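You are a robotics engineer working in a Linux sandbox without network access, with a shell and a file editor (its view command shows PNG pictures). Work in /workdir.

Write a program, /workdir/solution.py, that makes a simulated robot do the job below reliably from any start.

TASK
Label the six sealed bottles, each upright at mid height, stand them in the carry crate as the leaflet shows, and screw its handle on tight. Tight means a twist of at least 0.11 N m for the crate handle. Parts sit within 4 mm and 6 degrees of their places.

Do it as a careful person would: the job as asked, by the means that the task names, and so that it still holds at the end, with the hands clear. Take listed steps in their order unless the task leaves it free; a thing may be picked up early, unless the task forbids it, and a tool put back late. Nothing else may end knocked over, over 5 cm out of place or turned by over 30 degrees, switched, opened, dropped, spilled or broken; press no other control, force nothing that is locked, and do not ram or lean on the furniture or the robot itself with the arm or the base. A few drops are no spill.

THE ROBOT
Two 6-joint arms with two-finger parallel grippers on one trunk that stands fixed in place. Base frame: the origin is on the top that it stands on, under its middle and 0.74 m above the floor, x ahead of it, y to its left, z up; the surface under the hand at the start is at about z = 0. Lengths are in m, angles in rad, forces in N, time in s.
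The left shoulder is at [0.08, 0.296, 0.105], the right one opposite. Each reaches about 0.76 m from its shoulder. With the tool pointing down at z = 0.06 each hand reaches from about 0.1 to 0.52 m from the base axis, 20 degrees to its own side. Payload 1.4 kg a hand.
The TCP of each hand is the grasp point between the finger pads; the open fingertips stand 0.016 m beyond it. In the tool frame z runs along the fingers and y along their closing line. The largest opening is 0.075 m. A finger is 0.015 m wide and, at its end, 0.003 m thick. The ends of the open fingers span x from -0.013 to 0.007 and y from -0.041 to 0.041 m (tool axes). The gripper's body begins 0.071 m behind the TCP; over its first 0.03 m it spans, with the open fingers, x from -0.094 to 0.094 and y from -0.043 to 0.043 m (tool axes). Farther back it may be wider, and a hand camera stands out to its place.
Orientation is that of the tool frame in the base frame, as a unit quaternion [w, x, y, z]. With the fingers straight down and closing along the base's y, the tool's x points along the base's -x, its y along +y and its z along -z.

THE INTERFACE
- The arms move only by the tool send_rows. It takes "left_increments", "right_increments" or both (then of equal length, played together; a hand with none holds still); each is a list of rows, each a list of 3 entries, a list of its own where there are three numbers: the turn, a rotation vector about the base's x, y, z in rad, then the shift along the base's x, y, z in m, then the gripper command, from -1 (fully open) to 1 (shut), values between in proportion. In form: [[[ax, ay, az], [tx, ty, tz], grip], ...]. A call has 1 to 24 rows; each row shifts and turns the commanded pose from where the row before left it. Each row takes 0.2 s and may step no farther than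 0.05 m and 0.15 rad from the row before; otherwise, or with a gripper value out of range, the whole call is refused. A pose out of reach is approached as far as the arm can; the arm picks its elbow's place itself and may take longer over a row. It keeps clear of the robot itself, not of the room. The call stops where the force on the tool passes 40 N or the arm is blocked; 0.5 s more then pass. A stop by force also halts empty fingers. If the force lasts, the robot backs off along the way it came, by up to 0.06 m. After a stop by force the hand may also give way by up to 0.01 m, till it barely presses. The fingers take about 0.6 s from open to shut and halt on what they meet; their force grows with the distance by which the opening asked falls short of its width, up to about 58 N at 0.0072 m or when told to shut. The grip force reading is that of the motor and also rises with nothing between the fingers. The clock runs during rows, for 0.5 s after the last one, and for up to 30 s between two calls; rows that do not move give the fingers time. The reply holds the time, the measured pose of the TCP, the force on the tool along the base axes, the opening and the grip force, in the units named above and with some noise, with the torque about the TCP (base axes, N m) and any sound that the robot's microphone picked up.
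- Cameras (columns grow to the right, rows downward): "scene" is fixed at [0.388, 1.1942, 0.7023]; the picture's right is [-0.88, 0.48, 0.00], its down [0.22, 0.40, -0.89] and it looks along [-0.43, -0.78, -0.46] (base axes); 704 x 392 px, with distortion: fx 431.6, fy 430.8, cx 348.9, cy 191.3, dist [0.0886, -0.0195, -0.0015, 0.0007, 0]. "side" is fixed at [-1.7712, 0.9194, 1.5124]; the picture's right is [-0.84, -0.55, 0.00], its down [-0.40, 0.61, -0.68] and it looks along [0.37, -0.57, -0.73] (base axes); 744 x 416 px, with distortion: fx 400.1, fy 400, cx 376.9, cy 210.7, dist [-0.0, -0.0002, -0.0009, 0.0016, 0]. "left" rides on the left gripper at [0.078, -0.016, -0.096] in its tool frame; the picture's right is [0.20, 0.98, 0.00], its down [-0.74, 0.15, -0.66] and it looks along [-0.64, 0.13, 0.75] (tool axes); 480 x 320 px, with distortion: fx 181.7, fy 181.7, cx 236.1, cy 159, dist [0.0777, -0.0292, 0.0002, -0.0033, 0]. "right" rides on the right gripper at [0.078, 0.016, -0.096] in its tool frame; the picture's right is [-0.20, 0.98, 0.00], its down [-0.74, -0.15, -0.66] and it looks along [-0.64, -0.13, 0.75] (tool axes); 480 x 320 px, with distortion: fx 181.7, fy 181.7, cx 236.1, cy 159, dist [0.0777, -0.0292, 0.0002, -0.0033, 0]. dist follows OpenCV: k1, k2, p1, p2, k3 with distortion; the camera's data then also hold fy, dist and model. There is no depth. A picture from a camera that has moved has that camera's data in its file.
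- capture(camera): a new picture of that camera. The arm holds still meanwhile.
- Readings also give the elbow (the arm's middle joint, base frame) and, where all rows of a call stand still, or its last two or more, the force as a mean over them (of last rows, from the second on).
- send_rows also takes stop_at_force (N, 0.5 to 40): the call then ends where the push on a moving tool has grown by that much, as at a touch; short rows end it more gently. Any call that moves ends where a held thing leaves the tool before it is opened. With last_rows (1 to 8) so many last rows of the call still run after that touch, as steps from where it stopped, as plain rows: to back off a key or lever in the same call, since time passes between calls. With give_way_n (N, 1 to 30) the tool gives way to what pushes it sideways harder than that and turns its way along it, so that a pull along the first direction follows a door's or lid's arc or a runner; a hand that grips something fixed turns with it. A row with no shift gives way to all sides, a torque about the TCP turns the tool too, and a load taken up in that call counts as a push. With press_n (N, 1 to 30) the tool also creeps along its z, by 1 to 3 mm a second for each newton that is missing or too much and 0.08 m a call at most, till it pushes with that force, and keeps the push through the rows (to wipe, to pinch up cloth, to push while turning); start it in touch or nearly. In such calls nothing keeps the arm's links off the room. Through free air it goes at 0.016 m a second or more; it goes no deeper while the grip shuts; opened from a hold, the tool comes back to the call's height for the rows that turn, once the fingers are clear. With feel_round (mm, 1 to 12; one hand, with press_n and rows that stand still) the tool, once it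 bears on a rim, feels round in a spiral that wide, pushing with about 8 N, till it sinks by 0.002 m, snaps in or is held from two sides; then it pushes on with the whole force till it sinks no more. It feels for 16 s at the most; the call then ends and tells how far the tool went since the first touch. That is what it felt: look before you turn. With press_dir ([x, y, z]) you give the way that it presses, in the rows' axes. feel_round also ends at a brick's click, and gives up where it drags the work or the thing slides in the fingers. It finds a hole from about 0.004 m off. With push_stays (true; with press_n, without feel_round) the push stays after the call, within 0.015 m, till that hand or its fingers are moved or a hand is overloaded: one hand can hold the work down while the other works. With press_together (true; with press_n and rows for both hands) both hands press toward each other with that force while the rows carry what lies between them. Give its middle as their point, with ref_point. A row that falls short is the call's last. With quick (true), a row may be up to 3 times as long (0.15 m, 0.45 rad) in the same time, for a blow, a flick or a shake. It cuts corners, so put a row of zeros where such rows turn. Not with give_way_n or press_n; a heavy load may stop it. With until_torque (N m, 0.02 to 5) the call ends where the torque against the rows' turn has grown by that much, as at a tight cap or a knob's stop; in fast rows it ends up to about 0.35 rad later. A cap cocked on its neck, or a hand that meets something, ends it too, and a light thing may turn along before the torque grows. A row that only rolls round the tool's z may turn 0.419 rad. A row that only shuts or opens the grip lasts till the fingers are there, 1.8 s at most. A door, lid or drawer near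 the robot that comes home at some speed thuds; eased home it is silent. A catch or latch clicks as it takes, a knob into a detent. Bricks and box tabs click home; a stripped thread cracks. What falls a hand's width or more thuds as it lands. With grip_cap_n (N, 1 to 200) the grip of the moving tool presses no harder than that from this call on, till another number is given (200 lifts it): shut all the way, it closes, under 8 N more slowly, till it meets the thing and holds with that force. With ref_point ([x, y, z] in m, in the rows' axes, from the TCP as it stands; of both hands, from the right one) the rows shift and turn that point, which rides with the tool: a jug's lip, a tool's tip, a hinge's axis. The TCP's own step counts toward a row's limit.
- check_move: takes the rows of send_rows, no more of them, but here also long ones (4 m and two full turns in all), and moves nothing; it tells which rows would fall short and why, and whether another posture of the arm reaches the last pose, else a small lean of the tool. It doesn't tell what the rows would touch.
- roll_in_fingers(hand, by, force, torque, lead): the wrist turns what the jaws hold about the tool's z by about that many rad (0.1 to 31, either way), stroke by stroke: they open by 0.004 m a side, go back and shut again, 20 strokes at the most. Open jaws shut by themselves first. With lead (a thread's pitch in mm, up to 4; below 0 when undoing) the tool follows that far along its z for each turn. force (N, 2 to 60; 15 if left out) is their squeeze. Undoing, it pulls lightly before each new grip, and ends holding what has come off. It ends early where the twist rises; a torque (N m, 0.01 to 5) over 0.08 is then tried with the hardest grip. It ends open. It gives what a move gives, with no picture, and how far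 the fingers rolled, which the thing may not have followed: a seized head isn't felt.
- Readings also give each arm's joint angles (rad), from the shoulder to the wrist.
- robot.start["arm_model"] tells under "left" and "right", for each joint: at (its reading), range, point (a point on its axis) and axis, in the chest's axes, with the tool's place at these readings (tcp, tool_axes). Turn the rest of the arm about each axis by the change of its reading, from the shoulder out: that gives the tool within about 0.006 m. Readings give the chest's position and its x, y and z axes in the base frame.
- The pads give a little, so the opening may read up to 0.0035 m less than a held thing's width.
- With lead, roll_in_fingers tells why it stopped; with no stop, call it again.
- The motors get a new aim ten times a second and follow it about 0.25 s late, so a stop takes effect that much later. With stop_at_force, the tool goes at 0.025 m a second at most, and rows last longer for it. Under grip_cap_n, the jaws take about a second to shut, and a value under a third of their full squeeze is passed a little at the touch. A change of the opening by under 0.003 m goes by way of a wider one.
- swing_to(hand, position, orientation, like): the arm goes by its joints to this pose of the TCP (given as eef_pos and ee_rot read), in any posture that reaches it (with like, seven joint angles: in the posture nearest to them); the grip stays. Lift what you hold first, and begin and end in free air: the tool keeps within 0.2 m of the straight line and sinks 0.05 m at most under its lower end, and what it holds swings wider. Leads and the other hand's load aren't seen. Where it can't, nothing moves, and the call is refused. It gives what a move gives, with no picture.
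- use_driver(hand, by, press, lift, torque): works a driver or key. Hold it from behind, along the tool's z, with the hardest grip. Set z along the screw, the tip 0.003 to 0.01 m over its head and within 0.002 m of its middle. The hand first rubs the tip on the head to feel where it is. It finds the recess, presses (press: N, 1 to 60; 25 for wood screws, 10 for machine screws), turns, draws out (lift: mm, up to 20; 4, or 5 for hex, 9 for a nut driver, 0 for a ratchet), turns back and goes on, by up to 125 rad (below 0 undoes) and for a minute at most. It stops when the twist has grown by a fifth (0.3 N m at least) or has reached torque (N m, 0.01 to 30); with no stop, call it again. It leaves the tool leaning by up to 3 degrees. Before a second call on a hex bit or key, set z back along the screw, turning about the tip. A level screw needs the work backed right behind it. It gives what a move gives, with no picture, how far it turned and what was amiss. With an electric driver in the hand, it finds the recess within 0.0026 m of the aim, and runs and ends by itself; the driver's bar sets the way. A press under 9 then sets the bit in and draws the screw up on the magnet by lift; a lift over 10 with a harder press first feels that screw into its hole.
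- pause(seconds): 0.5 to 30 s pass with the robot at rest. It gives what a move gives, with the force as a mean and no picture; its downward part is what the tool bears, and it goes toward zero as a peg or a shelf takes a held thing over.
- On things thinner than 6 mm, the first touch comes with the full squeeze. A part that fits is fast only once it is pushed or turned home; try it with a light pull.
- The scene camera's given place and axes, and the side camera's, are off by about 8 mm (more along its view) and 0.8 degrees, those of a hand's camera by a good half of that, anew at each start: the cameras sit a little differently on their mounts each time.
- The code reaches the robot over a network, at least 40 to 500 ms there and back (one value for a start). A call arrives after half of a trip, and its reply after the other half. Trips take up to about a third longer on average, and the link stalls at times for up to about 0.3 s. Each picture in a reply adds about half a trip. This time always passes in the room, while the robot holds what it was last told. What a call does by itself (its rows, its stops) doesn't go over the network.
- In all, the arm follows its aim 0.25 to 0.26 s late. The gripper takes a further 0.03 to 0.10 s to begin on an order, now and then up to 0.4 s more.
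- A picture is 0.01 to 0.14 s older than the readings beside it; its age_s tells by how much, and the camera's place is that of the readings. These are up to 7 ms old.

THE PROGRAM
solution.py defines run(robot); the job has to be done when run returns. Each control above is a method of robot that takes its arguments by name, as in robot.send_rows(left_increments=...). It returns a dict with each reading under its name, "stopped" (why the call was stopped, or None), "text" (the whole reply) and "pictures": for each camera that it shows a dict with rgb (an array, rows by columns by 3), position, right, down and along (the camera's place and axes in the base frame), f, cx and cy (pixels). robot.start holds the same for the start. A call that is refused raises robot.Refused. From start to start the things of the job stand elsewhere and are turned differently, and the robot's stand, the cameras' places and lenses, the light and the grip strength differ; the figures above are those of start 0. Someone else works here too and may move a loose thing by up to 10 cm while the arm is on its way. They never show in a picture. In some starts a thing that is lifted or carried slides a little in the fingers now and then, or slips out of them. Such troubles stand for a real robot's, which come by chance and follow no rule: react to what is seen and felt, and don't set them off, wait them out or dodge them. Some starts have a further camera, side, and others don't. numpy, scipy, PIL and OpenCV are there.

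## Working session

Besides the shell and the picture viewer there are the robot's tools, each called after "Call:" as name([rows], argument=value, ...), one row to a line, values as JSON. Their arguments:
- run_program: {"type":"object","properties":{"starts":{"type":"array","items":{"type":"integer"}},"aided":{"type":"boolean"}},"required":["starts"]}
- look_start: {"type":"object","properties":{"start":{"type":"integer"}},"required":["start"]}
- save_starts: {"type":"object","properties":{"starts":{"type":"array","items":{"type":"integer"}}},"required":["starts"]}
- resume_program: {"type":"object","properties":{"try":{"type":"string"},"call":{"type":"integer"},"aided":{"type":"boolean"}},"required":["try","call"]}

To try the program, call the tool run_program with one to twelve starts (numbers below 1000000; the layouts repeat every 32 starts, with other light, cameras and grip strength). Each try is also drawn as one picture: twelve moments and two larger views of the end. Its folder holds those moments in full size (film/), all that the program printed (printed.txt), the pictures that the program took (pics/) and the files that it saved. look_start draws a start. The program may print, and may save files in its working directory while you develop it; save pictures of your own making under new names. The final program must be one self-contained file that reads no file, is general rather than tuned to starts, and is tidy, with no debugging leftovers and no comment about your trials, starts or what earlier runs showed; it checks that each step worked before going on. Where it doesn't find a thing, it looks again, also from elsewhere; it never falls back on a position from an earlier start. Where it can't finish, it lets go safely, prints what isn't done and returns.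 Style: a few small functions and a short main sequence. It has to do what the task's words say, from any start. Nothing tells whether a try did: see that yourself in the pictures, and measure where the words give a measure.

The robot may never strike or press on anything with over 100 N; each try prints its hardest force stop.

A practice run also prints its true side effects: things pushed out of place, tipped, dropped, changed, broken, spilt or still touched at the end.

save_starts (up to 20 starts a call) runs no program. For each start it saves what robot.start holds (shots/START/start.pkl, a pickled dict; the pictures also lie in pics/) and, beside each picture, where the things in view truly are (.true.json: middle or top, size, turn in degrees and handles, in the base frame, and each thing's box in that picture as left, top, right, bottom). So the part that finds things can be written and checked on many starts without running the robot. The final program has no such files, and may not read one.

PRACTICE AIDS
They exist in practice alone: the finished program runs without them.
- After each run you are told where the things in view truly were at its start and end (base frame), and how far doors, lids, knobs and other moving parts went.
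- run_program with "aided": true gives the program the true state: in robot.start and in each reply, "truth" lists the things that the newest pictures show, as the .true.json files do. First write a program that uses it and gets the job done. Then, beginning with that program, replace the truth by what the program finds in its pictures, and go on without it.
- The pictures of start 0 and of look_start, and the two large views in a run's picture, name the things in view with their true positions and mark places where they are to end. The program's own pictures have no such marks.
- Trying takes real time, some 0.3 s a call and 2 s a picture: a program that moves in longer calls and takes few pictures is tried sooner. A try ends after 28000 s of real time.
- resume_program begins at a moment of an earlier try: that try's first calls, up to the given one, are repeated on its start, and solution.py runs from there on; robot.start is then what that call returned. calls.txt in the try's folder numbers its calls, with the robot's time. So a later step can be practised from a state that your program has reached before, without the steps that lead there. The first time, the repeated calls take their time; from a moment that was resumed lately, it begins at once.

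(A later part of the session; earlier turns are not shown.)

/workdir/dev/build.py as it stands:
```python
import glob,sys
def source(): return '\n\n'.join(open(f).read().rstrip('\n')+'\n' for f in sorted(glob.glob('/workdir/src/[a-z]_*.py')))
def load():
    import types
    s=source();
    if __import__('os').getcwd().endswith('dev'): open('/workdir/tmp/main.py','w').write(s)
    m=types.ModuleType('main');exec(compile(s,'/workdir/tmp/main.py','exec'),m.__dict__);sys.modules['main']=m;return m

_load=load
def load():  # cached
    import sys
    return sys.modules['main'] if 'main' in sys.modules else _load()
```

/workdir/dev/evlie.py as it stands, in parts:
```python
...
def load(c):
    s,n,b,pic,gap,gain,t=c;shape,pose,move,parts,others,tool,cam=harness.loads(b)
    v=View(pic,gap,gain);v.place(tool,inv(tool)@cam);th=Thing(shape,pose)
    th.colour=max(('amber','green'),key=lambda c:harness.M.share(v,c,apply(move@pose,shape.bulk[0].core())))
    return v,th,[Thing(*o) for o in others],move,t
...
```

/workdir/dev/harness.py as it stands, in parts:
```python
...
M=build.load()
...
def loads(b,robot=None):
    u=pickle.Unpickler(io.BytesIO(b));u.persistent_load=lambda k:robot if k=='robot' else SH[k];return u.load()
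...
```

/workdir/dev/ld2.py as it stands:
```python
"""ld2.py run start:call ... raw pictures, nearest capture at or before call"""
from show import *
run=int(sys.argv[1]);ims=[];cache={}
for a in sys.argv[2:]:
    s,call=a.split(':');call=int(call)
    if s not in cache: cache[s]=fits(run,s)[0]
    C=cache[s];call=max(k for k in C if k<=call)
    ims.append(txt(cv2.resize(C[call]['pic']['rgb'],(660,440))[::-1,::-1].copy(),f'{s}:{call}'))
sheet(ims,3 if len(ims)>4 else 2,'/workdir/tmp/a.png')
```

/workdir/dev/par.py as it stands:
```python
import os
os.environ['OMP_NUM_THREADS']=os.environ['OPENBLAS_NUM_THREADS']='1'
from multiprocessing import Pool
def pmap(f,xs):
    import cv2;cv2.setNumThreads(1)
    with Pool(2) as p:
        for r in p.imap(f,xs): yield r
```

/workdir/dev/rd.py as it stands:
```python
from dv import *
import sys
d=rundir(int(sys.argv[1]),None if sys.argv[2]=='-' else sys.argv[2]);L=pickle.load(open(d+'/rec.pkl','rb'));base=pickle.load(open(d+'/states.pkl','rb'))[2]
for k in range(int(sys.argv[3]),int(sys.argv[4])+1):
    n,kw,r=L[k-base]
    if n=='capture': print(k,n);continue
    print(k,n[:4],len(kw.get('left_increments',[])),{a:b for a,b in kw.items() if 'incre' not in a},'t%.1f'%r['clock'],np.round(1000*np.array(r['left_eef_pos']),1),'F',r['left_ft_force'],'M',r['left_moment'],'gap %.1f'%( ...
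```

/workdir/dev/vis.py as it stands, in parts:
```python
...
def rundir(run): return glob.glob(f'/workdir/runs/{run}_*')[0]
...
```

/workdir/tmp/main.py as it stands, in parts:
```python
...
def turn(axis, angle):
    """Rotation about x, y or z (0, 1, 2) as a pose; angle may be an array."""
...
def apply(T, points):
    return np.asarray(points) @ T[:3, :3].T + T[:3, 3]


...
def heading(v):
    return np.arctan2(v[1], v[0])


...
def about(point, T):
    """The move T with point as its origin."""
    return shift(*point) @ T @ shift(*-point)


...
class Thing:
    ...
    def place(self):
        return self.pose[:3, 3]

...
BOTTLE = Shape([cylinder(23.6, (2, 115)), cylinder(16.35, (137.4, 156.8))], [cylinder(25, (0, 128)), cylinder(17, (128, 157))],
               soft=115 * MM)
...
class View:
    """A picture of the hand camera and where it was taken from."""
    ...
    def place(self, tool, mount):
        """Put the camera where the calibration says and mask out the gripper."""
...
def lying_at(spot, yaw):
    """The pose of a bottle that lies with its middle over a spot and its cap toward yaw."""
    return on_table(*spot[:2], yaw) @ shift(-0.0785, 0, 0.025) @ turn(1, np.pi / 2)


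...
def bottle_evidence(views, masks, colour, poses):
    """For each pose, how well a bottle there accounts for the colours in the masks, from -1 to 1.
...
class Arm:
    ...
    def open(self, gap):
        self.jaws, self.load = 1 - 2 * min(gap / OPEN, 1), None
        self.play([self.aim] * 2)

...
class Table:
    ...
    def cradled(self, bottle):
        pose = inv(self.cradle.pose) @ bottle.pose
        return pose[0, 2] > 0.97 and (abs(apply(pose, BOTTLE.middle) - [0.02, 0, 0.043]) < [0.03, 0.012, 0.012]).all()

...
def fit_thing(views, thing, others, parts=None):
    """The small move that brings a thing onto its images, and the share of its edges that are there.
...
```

```bash
cd /workdir; for s in 97049 96026; do echo == $s; grep "BOTTLES\|^\[.*\(pick_up\|raise_up\|carry_level\|put_in\|lay_in\)\|PRINT" runs/050_start$s/log.txt | sed 's/ t[0-9]*\]/]/' | cut -c1-230 | tr '\n' ' ' | sed 's/BOTTLES/\nBOTTLES/g; s/PRINT setback//g'; echo; done; cd dev; python rd.py 50 96026 538 540; python ld2.py 50 64027:183 64027:229 64027:516 96026:536
```

```text
== 97049
   
BOTTLES [] [] [42] pick_up [50] put_in_crate    51 : forced drop    
BOTTLES ['err [4.2 0.1] z 72.0 tilt 92 yaw 166.3/74.0 t93'] [([0.344, 0.334, 0.072], 92)] [93] carry_level [107] raise_up [126] pick_up [133] put_in_crate    134 : forced drop    
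BOTTLES [] [] [176] pick_up [183] put_in_crate [200] pick_up [208] put_in_crate    209 : forced drop    
BOTTLES [] [] [251] pick_up [259] put_in_crate [276] pick_up [293] pick_up [300] put_in_crate    301 : forced drop    
BOTTLES ['err [-2.8 -2.8] z 25.0 tilt 90 yaw 98.5/9.0 t90'] [([0.143, 0.084, 0.025], 90)] [343] carry_level [358] raise_up [377] pick_up [384] put_in_crate    385 : forced drop    
BOTTLES [] [] [427] pick_up [434] put_in_crate [450] pick_up [466] pick_up [473] put_in_crate [490] pick_up    498 : forced drop    
BOTTLES ['err [-0.6  3.4] z 25.0 tilt 90 yaw -163.7/-73.0 t90'] [([0.141, 0.549, 0.025], 90)] [541] pick_up [558] pick_up [565] put_in_crate    566 : forced drop 
== 96026
   
BOTTLES [] [] [42] pick_up [49] lay_in_cradle r 0.31 az 47    50 : forced drop    
BOTTLES [] [] [92] pick_up [99] lay_in_cradle r 0.31 az 46 [109] raise_up [127] pick_up [135] lay_in_cradle r 0.17 az 50    136 : stopped in row 1 (left hand): the held thing left the tool; the commanded pose is now the measured one    
BOTTLES [] [] [178] pick_up [186] lay_in_cradle r 0.16 az 52    187 : forced drop    
BOTTLES ['err [6.6 6.4] z 25.0 tilt 90 yaw 73.3/164.0 t90', 'err [-1.4 -3. ] z 25.0 tilt 90 yaw -137.9/133.0 t82'] [([0.271, 0.585, 0.025], 90), ([0.396, 0.716, 0.025], 90)] [229] pick_up [246] carry_level    256 : forced drop    
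BOTTLES ['err [9.4 5.2] z 25.0 tilt 90 yaw 71.0/162.0 t90', 'err [ 5.3 -0.7] z 25.0 tilt 90 yaw -140.6/133.0 t80'] [([0.273, 0.586, 0.025], 90), ([0.396, 0.716, 0.025], 90)] [299] carry_level [314] raise_up    326 : forced drop    
BOTTLES ['err [1.5 1.7] z 25.0 tilt 90 yaw -144.4/133.0 t79', 'err [4.9 2.5] z 50.0 tilt 77 yaw 43.8/-32.0 t77'] [([0.294, 0.423, 0.05], 77), ([0.396, 0.716, 0.025], 90)] [368] pick_up [385] raise_up [404] pick_up [411] put_in_crate    415 : forced drop    
BOTTLES ['err [6.1 8.4] z 25.0 tilt 90 yaw -105.2/-14.0 t90', 'err [ 2.7 -1.6] z 25.0 tilt 90 yaw -132.2/133.0 t84'] [([0.127, 0.583, 0.025], 90), ([0.396, 0.716, 0.025], 90)] [457] pick_up [465] put_in_crate [482] carry_level    490 : forced drop    
BOTTLES ['err [5.4 7.2] z 25.0 tilt 90 yaw -103.9/-13.0 t90', 'err [-0.6 -2.6] z 25.0 tilt 90 yaw -133.8/133.0 t83'] [([0.134, 0.605, 0.025], 90), ([0.396, 0.716, 0.025], 90)] [533] raise_up    540 : the grip missed    
BOTTLES ['err [6.1 8. ] z 25.0 tilt 90 yaw -104.3/-13.0 t90', 'err [ 1. -5.] z 25.0 tilt 90 yaw -134.8/134.0 t82'] [([0.134, 0.605, 0.025], 90), ([0.396, 0.716, 0.025], 90)] [583] raise_up    590 : the grip missed 
538 send 12 {} t1081.0 [338.3 674.3  26. ] F [-1.0, -0.6, -0.6] M [0.02, 0.0, -0.03] gap 53.7 0.1  []
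539 send 1 {'grip_cap_n': 10} t1083.0 [338.5 674.1  26.1] F [-0.6, -0.4, 0.0] M [0.0, -0.03, 0.02] gap 50.0 10.9  []
540 send 3 {} t1084.4 [338.5 674.1  26.1] F [-0.7, -0.2, 0.5] M [0.02, -0.03, -0.01] gap 50.0 11.3  []
```

View /workdir/tmp/a.png

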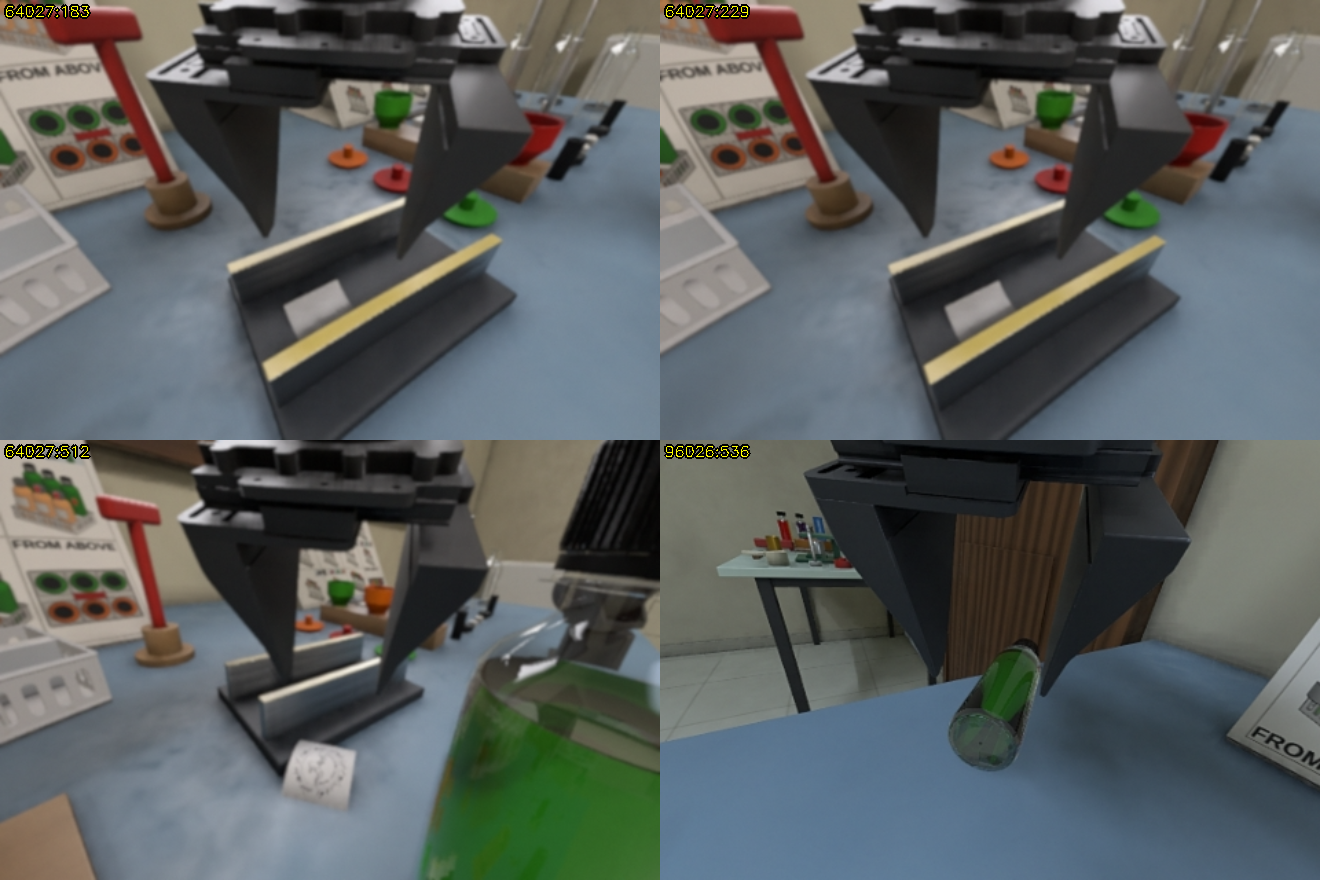

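```bash
cd /workdir; sed -n 40,232p src/d_search.py; cat dev/fall.py
```

```text
class Overhead:
    """What the views agree on in level planes, as maps seen from above."""

    def __init__(self, views, things=()):
        self.views, self.masks, self.levels = views, [unhidden(view, things) for view in views], {}

    def level(self, z):
        """Mean over the views of each hue, and of the edges as doubled angles."""
        if z not in self.levels:
            total, count = 0, 0.7
            points = np.dstack([GRID + CELL / 2, np.full(GRID.shape[:2], z)])[::2, ::2]
            for view, mask in zip(self.views, self.masks):
                at = cv2.resize(view.project(points).astype(np.float32), None, fx=2, fy=2)
                flat, clear, *colours = (cv2.remap(image, at, None, cv2.INTER_LINEAR)
                                         for image in (view.smooth, mask, *view.hues.values()))
                edge = ((cv2.Sobel(flat, -1, 1, 0) + 1j * cv2.Sobel(flat, -1, 0, 1)) ** 2).mean(2)
                edge /= abs(edge) + 4000
                total, count = total + (clear > 0.9) * np.array(colours + [edge.real, edge.imag]), count + (clear > 0.9)
            self.levels[z] = dict(zip(HUES + ("cos", "sin"), (total / count).astype(np.float32)))
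        return self.levels[z]

    def spread(self, layer, z, points, weights=1.0):
        """Map of the weighted mean of a layer over points that are placed at each cell."""
        cells = (points[:, :2] / CELL).round().astype(int)
        half = abs(cells).max() + 1
        kernel = np.zeros((2 * half + 1,) * 2, np.float32)
        np.add.at(kernel, (cells[:, 1] + half, cells[:, 0] + half), weights / len(points))
        return cv2.filter2D(self.level(z)[layer], -1, kernel, borderType=cv2.BORDER_CONSTANT)

    def hue(self, name, z, x=(0, 0), y=(0, 0), yaw=0.0):
        """Map of how much of a rectangle has a hue."""
        return np.clip(self.spread(name, z, apply(turn(2, yaw), patch(x, y))), 0, 1)

    def filled(self, name, z, *rectangle):
        """The same, but the bare table showing there counts heavily against it."""
        return self.hue(name, z, *rectangle) * (1 - self.hue("table", z, *rectangle)) ** 3

    def outline(self, edges, z, yaw):
        """Map of how well a model's level edges near the height z fit."""
        edges = carried(turn(2, yaw), edges[(abs(edges[:, 2] - z) < 0.0075) & (abs(edges[:, 5]) < 0.7)])
        doubled = -unit(edges[:, 3:5]).dot([1, 1j]) ** 2
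        return np.maximum(self.spread("cos", z, edges, doubled.real) + self.spread("sin", z, edges, doubled.imag), 0)


def at_place(layer, pose):
    """The value of a map at a pose."""
    return sample(layer.astype(np.float32), (pose[:2, 3] - GRID[0, 0]) / CELL)


def peaks(top, score_at, yaws, count, near=None, far=0.67):
    """The best poses of a score map over all yaws: on the table, and no two close together."""
    maps = np.array([score_at(yaw) for yaw in yaws])
    best, found = maps.max(0) * np.minimum(top.hue("table", 0.006, (-100, 100), (-100, 100)), 0.15), []
    best *= np.linalg.norm(GRID - BASE, axis=2) < far
    if near is not None:
        best *= np.linalg.norm(GRID - near[:2], axis=2) < 0.16
    for _ in range(count):
        i, j = np.unravel_index(best.argmax(), best.shape)
        found.append(on_table(*GRID[i, j], yaws[maps[:, i, j].argmax()]))
        best[np.linalg.norm(GRID - GRID[i, j], axis=2) < 0.035] = -1
    return found


def crate_guesses(top, near=None):
    edges = CRATE.edges(ABOVE)
    return peaks(top, lambda yaw: top.outline(edges, 0.045, yaw) * (0.2 + top.hue("white", 0.03, (-80, 80), (-60, 60), yaw)),
                 HALF_TURN, 2, near)


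def rack_guesses(top, near=None):
    edges = RACK.edges(ABOVE)
    edges = edges[(abs(edges[:, 0]) > 0.055) | (abs(edges[:, 1]) > 0.085)]
    return peaks(top, lambda yaw: top.outline(edges, 0.006, yaw)
                 * (0.05 + top.hue("dark", 0.006, (-56, 56), (-84, 84), yaw))
                 * (1 - 0.6 * top.hue("table", 0.006, (-56, 56), (-84, 84), yaw))
                 * (1 - top.hue("white", 0.045, (-4, 4), (-72, 72), yaw)) ** 2
                 * np.prod([0.1 + top.hue("white", 0.045, x, (-72, 72), yaw) for x in ((-45, -21), (21, 45))], 0),
                 HALF_TURN, 3, near)


def cradle_guesses(top, near=None):
    edges = CRADLE.edges(ABOVE)
    return peaks(top, lambda yaw: (top.outline(edges, 0.006, yaw) + top.outline(edges, 0.03, yaw))
                 * top.hue("wood", 0.006, (-70, 70), (-32, 32), yaw), FULL_TURN, 2, near)


def handle_guesses(top, near=None):
    shaft = top.hue("red", 0.06) * top.hue("red", 0.09) * (0.2 + top.hue("wood", 0.03, (-8, 8), (-8, 8)))
    return peaks(top, lambda yaw: shaft * top.hue("red", 0.152, (-26, 26), (-4, 4), yaw), HALF_TURN, 2, near)


def stray_guesses(top, near):
    """Small white patches that lie low, the likelier the nearer to a place; the maps have to leave out what is known."""
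    score = top.hue("white", 0.01, (-12, 12), (-12, 12)) * (1 - top.spread("white", 0.01, ring(0.045, 0)[:, :3]))
    score *= np.interp(np.linalg.norm(GRID - near[:2], axis=2), [0.13, 0.25], [1, 0.55])
    return [pose[:3, 3] for pose in peaks(top, lambda _: score, [0.0], 4, far=0.6) if at_place(score, pose) > 0.42]


def standing_guesses(top, colour):
    body = sum(top.filled(colour, z, (-8, 8), (-8, 8)) for z in (0.03, 0.06, 0.09)) / 3
    return peaks(top, lambda _: body * (0.1 + top.filled("dark", 0.148, (-8, 8), (-8, 8))), [0.0], 12)


def lying_at(spot, yaw):
    """The pose of a bottle that lies with its middle over a spot and its cap toward yaw."""
    return on_table(*spot[:2], yaw) @ shift(-0.0785, 0, 0.025) @ turn(1, np.pi / 2)


def lying_guesses(top, colour):
    found = peaks(top, lambda yaw: top.filled(colour, 0.03, (-68, 28), (-16, 16), yaw)
                  * top.filled("dark", 0.03, (60, 76), (-8, 8), yaw), FULL_TURN[::2], 4, far=0.55)
    return [lying_at(pose[:3, 3], heading(pose[:3, 0])) for pose in found]


def bottle_evidence(views, masks, colour, poses):
    """For each pose, how well a bottle there accounts for the colours in the masks, from -1 to 1.

    A cap's top may shine, so its side that faces the camera is looked at as well.
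    """
    body = MM * np.array([[[0, y, z] for z in range(15, 106, 15) for y in (-17, 0, 17)]])
    cap = MM * np.array([[[x, y, z] for y in (-11, 0, 11)] for x, z in ((12, 145), (0, 150))])
    total, count, up = np.zeros((2, len(poses))), np.full((2, len(poses)), 0.7), poses[:, :3, 2]
    for view, mask in zip(views, masks):
        aside = np.cross(up, unit(view.eye - poses[:, :3, 3] - 0.06 * up))
        axes = np.stack([np.cross(unit(aside), up), unit(aside), up], 1)
        for k, (points, hue, weight) in enumerate([(body, colour, (aside ** 2).sum(1)), (cap, "dark", 1.0)]):
            at = view.project(poses[:, None, None, :3, 3] + points @ axes[:, None])
            free = sample(mask, at).min(1)
            fit = (1.5 * sample(view.hues[hue], at) - 0.5 - 1.5 * sample(view.hues["table"], at)).max(1)
            total[k] += weight * (free * fit).mean(1)
            count[k] += weight * free.mean(1)
    return (total / count).min(0) * 0.3 + [0.4, 0.3] @ (total / count)


def overlap(bottle, other, room=0.01):
    """Whether a bottle's axis has less than some room from another thing."""
    return other.distance(apply(bottle.pose, np.outer(np.arange(0.02, 0.15, 0.01), [0, 0, 1]))).min() < room


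def best_nearby(top, bottle):
    """The bottle moved to where the colours speak for it most, and how much they do."""
    lying = not bottle.upright
    moves = (np.array(list(np.ndindex(5, 5, 3 if lying else 1))) - [2, 2, lying]) * [0.004, 0.004, 0.08]
    poses = np.array([about(bottle.middle, on_table(*m)) @ bottle.pose for m in moves])
    scores = bottle_evidence(top.views, top.masks, bottle.colour, poses) - 0.1 * lying
    return scores.max(), Thing(BOTTLE, poses[scores.argmax()], bottle.colour)


def best_leaning(top, colour, ways):
    """Breed the best pose of a bottle at any slant from rows of (its middle, yaw, tilt). Gives it as best_nearby does."""
    rng = np.random.default_rng(0)
    for spread in (1, 0.7, 0.45, 0.3, 0.2, 0):
        ways[:, 4] = tilts = np.clip(ways[:, 4], 20 * DEG, 150 * DEG)
        ways[:, 2] = np.maximum(ways[:, 2], 0.021 * np.sin(tilts) + 0.075 * abs(np.cos(tilts)))
        poses = turn(2, ways[:, 3]) @ turn(1, tilts) @ shift(*-BOTTLE.middle)
        poses[:, :3, 3] += ways[:, :3]
        scores = bottle_evidence(top.views, top.masks, colour, poses)
        ways = np.repeat(ways[np.argsort(-scores)[:30]], 10, 0)
        ways += spread * rng.normal(size=ways.shape) * [0.012, 0.012, 0.012, 0.2, 0.2]
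    return scores.max() - 0.12, Thing(BOTTLE, poses[scores.argmax()], colour)


def leaning_guess(top, colour):
    """A fallen bottle may come to rest on something. The maps have to leave out the bottles that are known."""
    spots = [pose[:3, 3] + [0, 0, z] for z in (0.03, 0.06)
             for pose in peaks(top, lambda _: top.filled(colour, z, (-8, 8), (-8, 8)), [0.0], 3, far=0.55)]
    slants = lattice((0, 345, 15), (25, 130, 15)) * DEG
    middles = 0.02 * (turn(2, slants[:, 0]) @ turn(1, slants[:, 1]))[:, :3, 2]
    return best_leaning(top, colour, np.vstack([np.c_[spot + middles, slants] for spot in spots]))


def find_bottles(top, known, likely):
    """Bottles besides the known ones, up to three of a colour: standing, lying, at one of some likely poses or fallen since.

    Each one found explains its pixels away. Where the colours leave a doubt, the edges decide.
    """
    found = list(known)
    options = [Thing(BOTTLE, pose, colour) for colour in ("amber", "green")
               for pose in standing_guesses(top, colour) + lying_guesses(top, colour) + likely]
    while True:
        rest = Overhead(top.views, found)
        wanted = [colour for colour in ("amber", "green") if sum(f.colour == colour for f in found) < 3]
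        rated = [best_nearby(rest, b) for b in options if b.colour in wanted and not any(overlap(b, f) for f in found)]
        if likely and all(score < 0.5 for score, _ in rated):
            guesses = [leaning_guess(rest, colour) for colour in wanted]
            rated += [(score, b) for score, b in guesses if not any(overlap(b, f) for f in found)]
        rated.sort(key=lambda pair: -pair[0])
        if not rated or rated[0][0] < 0.15:
            return found[len(known):]
        rivals = [pair for pair in rated[:4] if pair[0] > max(0.15, rated[0][0] - 0.25)] if rated[0][0] < 0.5 else []
        found.append(max(rivals, key=lambda pair: pair[0] + fit_thing(top.views, pair[1], found)[1], default=rated[0])[1])
        options = [b for score, b in rated if score > -0.4]
"""fall.py run:start ... later surveys: bottles against the truth"""
from par import *
from resv import *
import time
def one(a):
    run,s=a.split(':');out=[]
    for n,V,table,T in later(int(run),s):
        t0=time.time()
        try: M.find_all(V,table)
        except M.Setback as e: out.append(f'{a}:{n} {e}');continue
        B=[t for t in T if t['name']=='sealed bottle'];r=[]
        for b in table.bottles:
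            t=min(B,key=lambda t:np.linalg.norm(t['centre']-b.middle));e=1000*(b.middle-t['centre']);tl=np.arccos(b.pose[2,2])/DEG
            if np.linalg.norm(e)>9 or t['tilt']>5 or tl>5: r.append(f"{e.round().astype(int)} tilt {tl:.0f}/{t['tilt']} z{1000*t['centre'][2]:.0f}{' C'*int(table.cradled(b))}{' L'*b.labelled}{' spin'*b.spin_known}")
        out.append(f'{a}:{n} {time.time()-t0:.0f}s '+' | '.join(r))
    return '\n'.join(out)
for r in pmap(one,sys.argv[1:]): print(r)
```

```bash
cd /workdir/dev; cat > /tmp/t1.py <<'E'
from show import *
from harness import *
import harness,pickle,glob
from par import pmap
def one(a):
  run,s=a;out=[]
  d=rundir(run,s);L=pickle.load(open(d+'/rec.pkl','rb'));st,notes,_=pickle.load(open(d+'/states.pkl','rb'))
  for k,kind,b in notes:
    if kind!='fit': continue
    shape,pose,move,parts,others,tool,vp=harness.loads(b)
    if shape is not BOTTLE or L[k][0]!='capture' or pose[2,2]>.97 or L[k-2][0]=='capture': continue
    arm,table=harness.loads(st[max(j for j in st if j<=k)])
    B=min(table.bottles,key=lambda t:np.linalg.norm(t.middle-apply(pose,BOTTLE.middle)))
    if table.cradled(Thing(BOTTLE,pose)): continue
    r=next(L[j][2] for j in range(k,0,-1) if "left_finger_gap" in L[j][2])
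    v=View(L[k][2]['pictures']['left'],r['left_finger_gap'],arm.gain);v.place(tool,arm.mount)
    O=[Thing(*o) for o in others];res=[]
    if s=='96026' and k>530: pose=lying_at(apply(pose,BOTTLE.middle),heading(pose[:3,2]))
    for P in (pose,pose@about(BOTTLE.middle,turn(0,np.pi))):
      t=Thing(BOTTLE,P,B.colour);m,h=M.fit_thing.__wrapped__([v],t,O)
      res.append('%.2f %.2f'%(h,bottle_evidence([v],[v.clear],B.colour,(m@P)[None])[0]))
    out.append(f'{run} {s} {k} '+' | '.join(res))
  return '\n'.join(out)
for r in pmap(one,[(50,'96026'),(50,'97049'),(49,'400010'),(49,'400004'),(49,'400014'),(48,'96014'),(48,'96004'),(45,'400030')]): print(r)
E
PYTHONPATH=$PYTHONPATH:. timeout 200 python /tmp/t1.py
```

```text
50 96026 249 0.53 0.55 | 0.26 -0.09
50 96026 388 0.45 0.40 | 0.27 -0.14
50 96026 484 0.60 0.21 | 0.48 0.28
50 96026 536 0.43 0.27 | 0.44 0.22

49 400010 587 0.46 0.54 | 0.32 0.16
49 400010 650 0.40 0.54 | 0.22 0.26
49 400010 702 0.45 0.53 | 0.18 0.33
49 400004 619 0.58 0.17 | 0.47 0.22


48 96004 346 0.62 0.53 | 0.37 0.38
45 400030 45 0.37 0.40 | 0.18 0.04
```

```bash
cd /workdir; ls; wc -l src/*; cat dev/ed.py; cat dev/build.py
```

```text
dev
pics
runs
shots
solution.py
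src
src_bak_038
src_bak_042
src_bak_043
src_bak_045
src_bak_046
src_bak_047
src_bak_047b
src_bak_049
src_bak_050
start0
tmp
   161 src/a_base.py
   161 src/b_shapes.py
   260 src/c_vision.py
   232 src/d_search.py
   308 src/e_motion.py
   315 src/f_survey.py
   243 src/g_bottles.py
   156 src/h_labels.py
   226 src/i_fallen.py
   101 src/j_steps.py
   134 src/k_crate.py
   211 src/l_handle.py
    76 src/m_main.py
  2584 total
import glob
def path(k): return glob.glob(f'/workdir/src/{k}_*.py')[0]
def sub(k,a,b):
    p=path(k);s=open(p).read();assert s.count(a)==1,(p,a,s.count(a));open(p,'w').write(s.replace(a,b))
def cut(k,a,b,new):
    p=path(k);s=open(p).read();i=s.index(a);j=s.index(b,i+1) if b else len(s);open(p,'w').write(s[:i]+new+s[j:])
import glob,sys
def source(): return '\n\n'.join(open(f).read().rstrip('\n')+'\n' for f in sorted(glob.glob('/workdir/src/[a-z]_*.py')))
def load():
    import types
    s=source();
    if __import__('os').getcwd().endswith('dev'): open('/workdir/tmp/main.py','w').write(s)
    m=types.ModuleType('main');exec(compile(s,'/workdir/tmp/main.py','exec'),m.__dict__);sys.modules['main']=m;return m

_load=load
def load():  # cached
    import sys
    return sys.modules['main'] if 'main' in sys.modules else _load()
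```

```bash
cd /workdir/src; cat f_survey.py
```

```text
# ------------------------------------------------------------------ survey

OUTLOOKS = ([(a, 0.17, 32, 70) for a in (-65, -40, -10, 20, 50, 80)]
            + [(a, 0.17, 32, 0) for a in (75, 50, 25, -5, -35, -60)]
            + [(a, 0.17, 32, -70) for a in (-65, -35, -5, 25, 50)] + [(a, 0.27, 24, -95) for a in (-30, -60)])

# For each shape: the least share of its edges that must be found, its hue and the least share of that.
LOOKS = {CRADLE: (0.18, "wood", 0.4), CRATE: (0.35, "white", 0), HANDLE: (0.12, "red", 0.25), RACK: (0.15, "dark", 0.08)}


class Table:
    """What the robot knows of the things on the table. A labelled bottle's x axis goes through its label."""

    def __init__(self):
        self.crate = self.rack = self.cradle = self.handle = self.stand = self.bench = self.emblem = None
        self.bare = np.zeros(GRID.shape[:2])
        self.bottles, self.slots, self.strays, self.hints = [], list(SLOTS), [], []
        self.shoved = self.stalls = self.misses = 0
        self.unpressed = self.mounted = False

    @property
    def tight(self):
        """Two strokes in a row on the handle have stalled."""
        return self.stalls >= 2

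    @property
    def lost(self):
        """How many labels are not accounted for."""
        return max(0, 6 - sum(b.labelled for b in self.bottles) - len(self.slots) - len(self.strays) - self.unpressed)

    def things(self, *without):
        things = [t for t in [self.crate, self.rack, self.cradle, self.handle, self.stand] + self.bottles + self.strays
                  if t is not None and t not in without]
        return things + [Thing(LABEL, self.rack.pose @ slot) for slot in self.slots if self.rack in things]

    def cell_of(self, bottle):
        misses = [np.linalg.norm((self.crate.pose @ cell)[:2, 3] - bottle.middle[:2]) for cell in CELLS]
        return int(np.argmin(misses)) if bottle.upright and min(misses) < 0.025 else None

    def loose(self):
        return [b for b in self.bottles if self.cell_of(b) is None]

    def crated(self):
        """The bottles in the crate, each with its cell."""
        return {b: CELLS[self.cell_of(b)] for b in self.bottles if self.cell_of(b) is not None}

    def bare_round(self, points):
        """How far the table's top reaches round points without an end or a leaflet."""
        return sample(self.bare, (points[..., :2] - GRID[0, 0]) / CELL)

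    def cradled(self, bottle):
        pose = inv(self.cradle.pose) @ bottle.pose
        return pose[0, 2] > 0.97 and (abs(apply(pose, BOTTLE.middle) - [0.02, 0, 0.043]) < [0.03, 0.012, 0.012]).all()

    def on_cradle(self):
        """The bottles that take up room which one in the cradle needs."""
        return [b for b in self.loose() if overlap(lying_in(self.cradle), b, 0.028)]


def park_right_arm(robot):
    arm = Arm(robot, "right")
    arm.rise(0.24)
    arm.follow([arm.joints(shift(0, -2 * BASE[1]) @ tool_pose(polar(-30 * DEG, 0.22, 0.32), -30 * DEG, 42 * DEG))])


def look_round(arm, things, skew):
    """Pictures of the whole table from above the bottles."""
    views = []
    for angle, radius, pitch, roll in OUTLOOKS:
        angle = (angle + skew) * DEG
        arm.travel(arm.eased(tool_pose(polar(angle, radius, 0.24), angle, pitch * DEG, roll * DEG)), things)
        if not views:
            arm.open(OPEN)
        views.append(arm.look())
    return views


def past_foot(view, poses, steps):
    """For poses of the handle, points some mm from its foot, on the side where its shaft ends in a picture."""
    feet, axes = poses[..., None, :3, 3], poses[..., None, :3, 2]
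    return feet + MM * np.array(steps)[:, None] * unit(np.cross(axes, np.cross(view.eye - feet, axes)))


def best_pose(views, thing, parts, poses, odds, others, pardon=0.0):
    """The number of the pose that some pictures support best; the colours of a bottle or a handle count as well."""
    support = sum(edge_support(view, parts, poses, others, pardon) for view in views) / len(views)
    if thing.shape is BOTTLE:
        support += 0.15 * (1 + bottle_evidence(views, [view.clear for view in views], thing.colour, poses))
    if thing.shape is HANDLE:
        at = views[0].project(past_foot(views[0], poses, (0, 4, 9, 12)))
        support += 0.04 * (sample(views[0].clear, at) * sample(views[0].hues["red"], at)) @ [0.3, 0.3, -1, -1]
    return np.argmax(support * odds)


def true_lie(view, pose):
    """Correct a lying bottle's pose by the top edge of its filling.

    That edge shows the place along the axis best. In the cradle it lies well short if the bottom has sunk off its rest.
    """
    eye = apply(inv(pose), view.eye)
    spins, heights = np.meshgrid(heading(eye) + np.arange(-35, 36, 5) * DEG, FILLED + np.arange(-12, 12.1, 0.25) * MM)
    points = apply(pose, np.dstack([0.0235 * np.cos(spins), 0.0235 * np.sin(spins), heights]))
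    blue = np.log(sample(view.smooth, view.project(points))[..., 2] + 10)
    rise = np.median(blue[6:] - blue[:-6], 1)
    error = heights[3 + rise.argmax(), 0] - FILLED if rise.max() > 0.25 and 0.035 < eye[2] < FILLED else 0.0
    slant = -error / MM * 1.2 * DEG * (error < -0.0025 and 0.035 < pose[2, 3] < 0.05 and abs(pose[2, 2]) < 0.1)
    cap_up = twist(np.r_[0, 0, 0, slant * np.cross(pose[:3, 2], [0, 0, 1])])
    return about(apply(pose, BOTTLE.middle), cap_up) @ pose @ shift(z=error)


def fit_thing(views, thing, others, parts=None):
    """The small move that brings a thing onto its images, and the share of its edges that are there.

    One close view takes the thing's distance from its height; two give both.
    """
    parts, start = parts or [(thing.shape, np.eye(4))], np.zeros(6)
    if len(views) <= 2:
        moves = lattice((-20, 20, 2), (-20, 20, 2), (-12, 12, 3))
        poses = np.tile(thing.pose, (len(moves), 1, 1))
        poses[:, :3, 3] += moves * MM
        start[:3] = MM * moves[best_pose(views, thing, parts, poses, 1 - ((moves / [63, 63, 35]) ** 2).sum(1), others)]
    spin = 1e-5 if thing.shape is BOTTLE and thing.upright else 0.08
    pose, hits = fit_edges(views, parts, lambda x: about(thing.middle, twist(x)) @ thing.pose, start,
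                           [0.01, 0.01, 0.005 if len(views) == 2 else 0.0015, 0.008, 0.008, spin], (4, 3, 2, 2, 1.5, 1.5), others)
    if thing.shape is BOTTLE and not thing.upright and len(views) == 1:
        pose = true_lie(views[0], pose)
    return pose @ inv(thing.pose), hits


def level_part(move, point):
    """The part of a move that keeps a thing flat on the table."""
    return about(point, on_table(*(apply(move, point) - point)[:2], heading(move[:3, 0])))


def find_thing(top, shape, guesses, before, others, contents=(), height=0.0):
    """Fit a shape at each guessed pose; the best one counts. What was seen from close by is sought near its place."""
    known = before is not None and before.confirmed
    poses = [pose @ shift(z=height) for pose in guesses(top, before.place if known else None)]
    if before is not None and shape is CRATE:
        poses = [pose if pose[:3, 0] @ before.pose[:3, 0] > 0 else pose @ turn(2, np.pi) for pose in poses]
    rated = []
    for k, pose in enumerate([before.pose] + poses if known else poses):
        thing = Thing(shape, pose)
        move, hits = fit_thing(top.views, thing, others, [(shape, np.eye(4)), *contents])
        thing.pose, thing.confirmed = level_part(move, thing.middle) @ pose, known
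        rated.append((hits * (1.2 if k == 0 else 1), thing))
    return max(rated, key=lambda pair: pair[0])[1]


def find_label(views, bottle, others, move=np.eye(4)):
    """Turn a bottle's x axis to its label. Gives the label's height on it, or None if none is in view."""
    spins, heights = np.meshgrid(np.arange(0, 360, 2) * DEG, np.arange(25, 126) * MM)
    outward = np.c_[np.cos(spins).ravel(), np.sin(spins).ravel(), np.zeros(spins.size)]
    points = apply(move @ bottle.pose, 0.0252 * outward + np.outer(heights, [0, 0, 1]))
    outward, total, count = outward @ (move @ bottle.pose)[:3, :3].T, 0.0, 0.3
    for view in views:
        _, saturation, value = cv2.cvtColor(sample(view.smooth, view.project(points))[None], cv2.COLOR_RGB2HSV)[0].T
        seen = view.shows(points, others) * np.clip(5 * (unit(view.eye - points) * outward).sum(1) - 1, 0, 1)
        total, count = total + seen * np.clip(np.minimum((0.2 - saturation) / 0.08, (value - 50) / 30), -1, 1), count + seen
    unrolled = np.tile((total / count).reshape(spins.shape).astype(np.float32), 3)
    paper, margin = (cv2.blur(unrolled, size)[:, 180:360] for size in ((49, 41), (59, 51)))
    score = (paper - 0.75 * margin) * (abs(heights - LABEL_HEIGHT) < 0.02)
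    best = np.clip(score - 0.96 * score.max(), 0, None)
    if score.max() < 0.25:
        return None
    bottle.pose, bottle.spin_known = bottle.pose @ turn(2, np.angle((best * np.exp(1j * spins)).sum())), True
    return (best * heights).sum() / best.sum()


def find_bar(views, handle):
    """Turn a standing handle to where its bar is reddest."""
    bar = patch((-26, 26), (-4, 4)) + [0, 0, BAR]
    handle.pose = max((handle.pose @ turn(2, yaw) for yaw in HALF_TURN),
                      key=lambda pose: sum(share(view, "red", apply(pose, bar)) for view in views))


def recognise(views, table, bottles, before):
    """Carry over what was known of the bottles to those seen now: first where they stayed, then by labels in view, then by distance."""
    for new in bottles:
        if any(old.labelled and old.colour == new.colour for old in before):
            find_label(views, new, table.things(new))

    def cost(pair):
        distance = np.linalg.norm(pair[0].middle - pair[1].middle)
        return distance - 2 * (distance < 0.015) - (pair[0].spin_known and pair[1].labelled)

    pairs = sorted(((new, old) for new, old in product(bottles, before) if new.colour == old.colour), key=cost)
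    while pairs:
        new, old = pairs[0]
        if old.spin_known and not new.spin_known and cost(pairs[0]) < -1.5 and new.upright and old.upright:
            new.pose, new.spin_known = on_table(*new.place[:2], heading(old.pose[:3, 0])), True
        new.labelled, new.spin_known = old.labelled, new.spin_known and old.labelled
        new.searches = 0 if new.spin_known else old.searches
        pairs = [pair for pair in pairs if pair[0] is not new and pair[1] is not old]


def find_free_labels(top, table):
    """The labels not yet stuck are on the rack, or have fallen: on the bottle in the cradle, back on the rack, or lower."""
    paper = top.hue("white", 0.045, (-8, 8), (-8, 8))
    table.slots = [slot for slot in table.slots if at_place(paper, table.rack.pose @ slot) > 0.62 or table.emblem is None]
    table.strays, table.hints, table.unpressed = [], [], False
    table.unpressed = table.lost > 0 and any(
        table.cradled(b) and not b.labelled and find_label(top.views, b, table.things(b)) for b in table.bottles)
    paper = top.hue("white", 0.043, (-12, 12), (-16, 16), heading(table.rack.pose[:3, 0]))
    for slot in sorted(RAIL_PLACES, key=lambda slot: -at_place(paper, table.rack.pose @ slot)):
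        if table.lost and at_place(paper, table.rack.pose @ slot) > 0.78 and all(abs(slot - s).max() > 0.04 for s in table.slots):
            table.slots.append(slot)
    if table.lost or table.unpressed:
        table.hints = stray_guesses(Overhead(top.views, table.things()), (table.rack.place + table.cradle.place) / 2)


def rest_pose(views, table, bottle):
    """How a bottle that doesn't stand lies: level on the table or in the cradle, or slanting on something."""
    others, axis = table.things(bottle), bottle.pose[:3, 2]
    way = np.r_[bottle.middle, heading(axis), np.arccos(axis[2])]
    bred = best_leaning(Overhead(views, [b for b in others if b.shape is BOTTLE]), bottle.colour, way[None])[1]
    fits = (fit_edges(views, [(BOTTLE, np.eye(4))], lambda x: about(start.middle, twist(x)) @ start.pose, np.zeros(6),
                      [0.01] * 3 + [0.1] * 3, (5, 4, 3, 2, 1.5, 1.5), others) for start in (bottle, bred))
    fitted = Thing(BOTTLE, max(fits, key=lambda pair: pair[1])[0])
    level = lying_at(fitted.middle, heading(fitted.pose[:3, 2]))
    if table.cradled(fitted):
        return shift(z=0.018) @ level
    return level if fitted.middle[2] < 0.032 and abs(fitted.pose[2, 2]) < 0.1 else fitted.pose


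def find_all(views, table):
    """Find everything in the views. Bottles that were in the crate stay there, wherever it is."""
    top, cells, before = Overhead(views), table.crated(), table.loose()
    table.crate = find_thing(top, CRATE, crate_guesses, table.crate, [], [(BOTTLE, cell) for cell in cells.values()])
    for bottle, cell in cells.items():
        bottle.pose = table.crate.pose @ cell
    likely = [b.pose for b in before] + ([lying_in(table.cradle).pose] if table.cradle else [])
    loose = find_bottles(top, list(cells), likely)
    if len(loose) + len(cells) < 6:
        raise Setback("a bottle is out of sight")
    table.bottles = bottles = loose + list(cells)
    table.cradle = find_thing(top, CRADLE, cradle_guesses, table.cradle, bottles)
    table.rack = find_thing(top, RACK, rack_guesses, table.rack, bottles)
    if table.rack.pose[0, 0] > 0:
        table.rack.pose = table.rack.pose @ turn(2, np.pi)
    if table.mounted:
        table.handle = Thing(HANDLE, shift(*table.crate.place[:2], table.handle.place[2]))
        find_bar(views, table.handle)
    else:
        table.handle = find_thing(top, HANDLE, handle_guesses, table.handle, bottles, height=0.01)
        table.stand = Thing(STAND, on_table(*table.handle.place[:2]))
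    for bottle in loose:
        if not bottle.upright:
            bottle.pose = rest_pose(views, table, bottle)
        move, _ = fit_thing(views, bottle, table.things(bottle))
        bottle.pose = level_part(move, bottle.middle) @ bottle.pose
    recognise(views, table, loose, before)
    find_free_labels(top, table)
    bare = (top.level(0.0)["table"] > 0.2) | (table.bare > 0)
    for bottle in bottles:
        bare |= bottle.distance(np.dstack([GRID, np.full(bare.shape, 0.025)])) < 0.02
    table.bare = cv2.distanceTransform(cv2.medianBlur(bare.astype(np.uint8), 5), cv2.DIST_L2, 5) * CELL


def survey(arm, table, skew):
    """Look at the whole table and find everything anew."""
    views = look_round(arm, table.things(), skew)
    arm.gain = white_balance(views)
    arm.offsets, arm.mount = calibrate(views)
    arm.base = base_error(arm.offsets)
    find_all(views, table)


def in_hand(arm, view):
    """What the hand holds, in the base frame."""
    return [] if arm.load is None else [Thing(arm.load.shape, view.tool @ arm.load.pose)]


def is_there(view, thing, pose, hits, others):
    """Whether the share of edges found, and the colours at a pose, are those of a thing."""
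    core = apply(pose, np.vstack([solid.core() for solid in (CRADLE.solids[:2] if thing.shape is CRADLE else thing.shape.bulk[:1])]))
    if thing.shape is BOTTLE:
        mask = unhidden(view, [o for o in others if o.shape is BOTTLE and o.hides(core, view.eye).any()])
        return hits > (0.2 if thing.upright else 0.27) and bottle_evidence([view], [mask], thing.colour, pose[None])[0] > 0
    least_hits, hue, least_share = LOOKS[thing.shape]
    return hits > least_hits and share(view, hue, core, others) >= least_share and share(view, "table", core, others) < 0.2


def locate(arm, view, thing, others, parts=None, more=()):
    """Find a thing near its place in a close picture, or more. Gives the move that brings planned poses along."""
    others = others + in_hand(arm, view)
    move, hits = fit_thing([view, *more], thing, others, parts)
    if not is_there(view, thing, move @ thing.pose, hits, others):
        raise Setback("a thing is not where it was")
    thing.pose, thing.confirmed = level_part(move, thing.middle) @ thing.pose, True
    return move


def check_load(arm, view, swing=15):
    """Measure how the held thing sits in the fingers; it may have slid, or swung by some degrees about their closing line.

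    Gives the move, in tool axes, that makes up for it.
    """
    load, before = arm.load, arm.load.pose
    shape, start, spans = load.shape, np.zeros(6), (8, 5, 3, 2, 1.5)
    if shape is BOTTLE:
        facing_eye = turn(2, heading(apply(inv(view.tool @ before), view.eye)))
        shape = Shape(shape.solids, shape.bulk, [carried(facing_eye, CLOSE_EDGES)], shape.soft)
    parts = [(shape, np.eye(4))]
    if shape is not LABEL:
        slips = lattice((-12, 14, 2), (-6, 24, 2), (-swing, swing, 1.5))
        moves = np.insert(slips, [1, 2, 3], 0, 1) * [MM, 0, MM, 0, DEG, 0]
        poses = view.tool @ np.array([twist(move) for move in moves]) @ before
        odds = 1 - ((slips / [40, 70, 2.7 * swing]) ** 2).sum(1)
        start = moves[best_pose([view], load.thing, parts, poses, odds, [], 0.8 * (load.shape is BOTTLE))]
        spans = spans[2:]
    pose, _ = fit_edges([view], parts, lambda x: view.tool @ twist(start + x) @ before, np.zeros(6),
                        [0.002, 0.0005, 0.0015, 0.008, 0.04, 1e-5], spans)
    load.pose = inv(view.tool) @ pose
    return before @ inv(load.pose)
```

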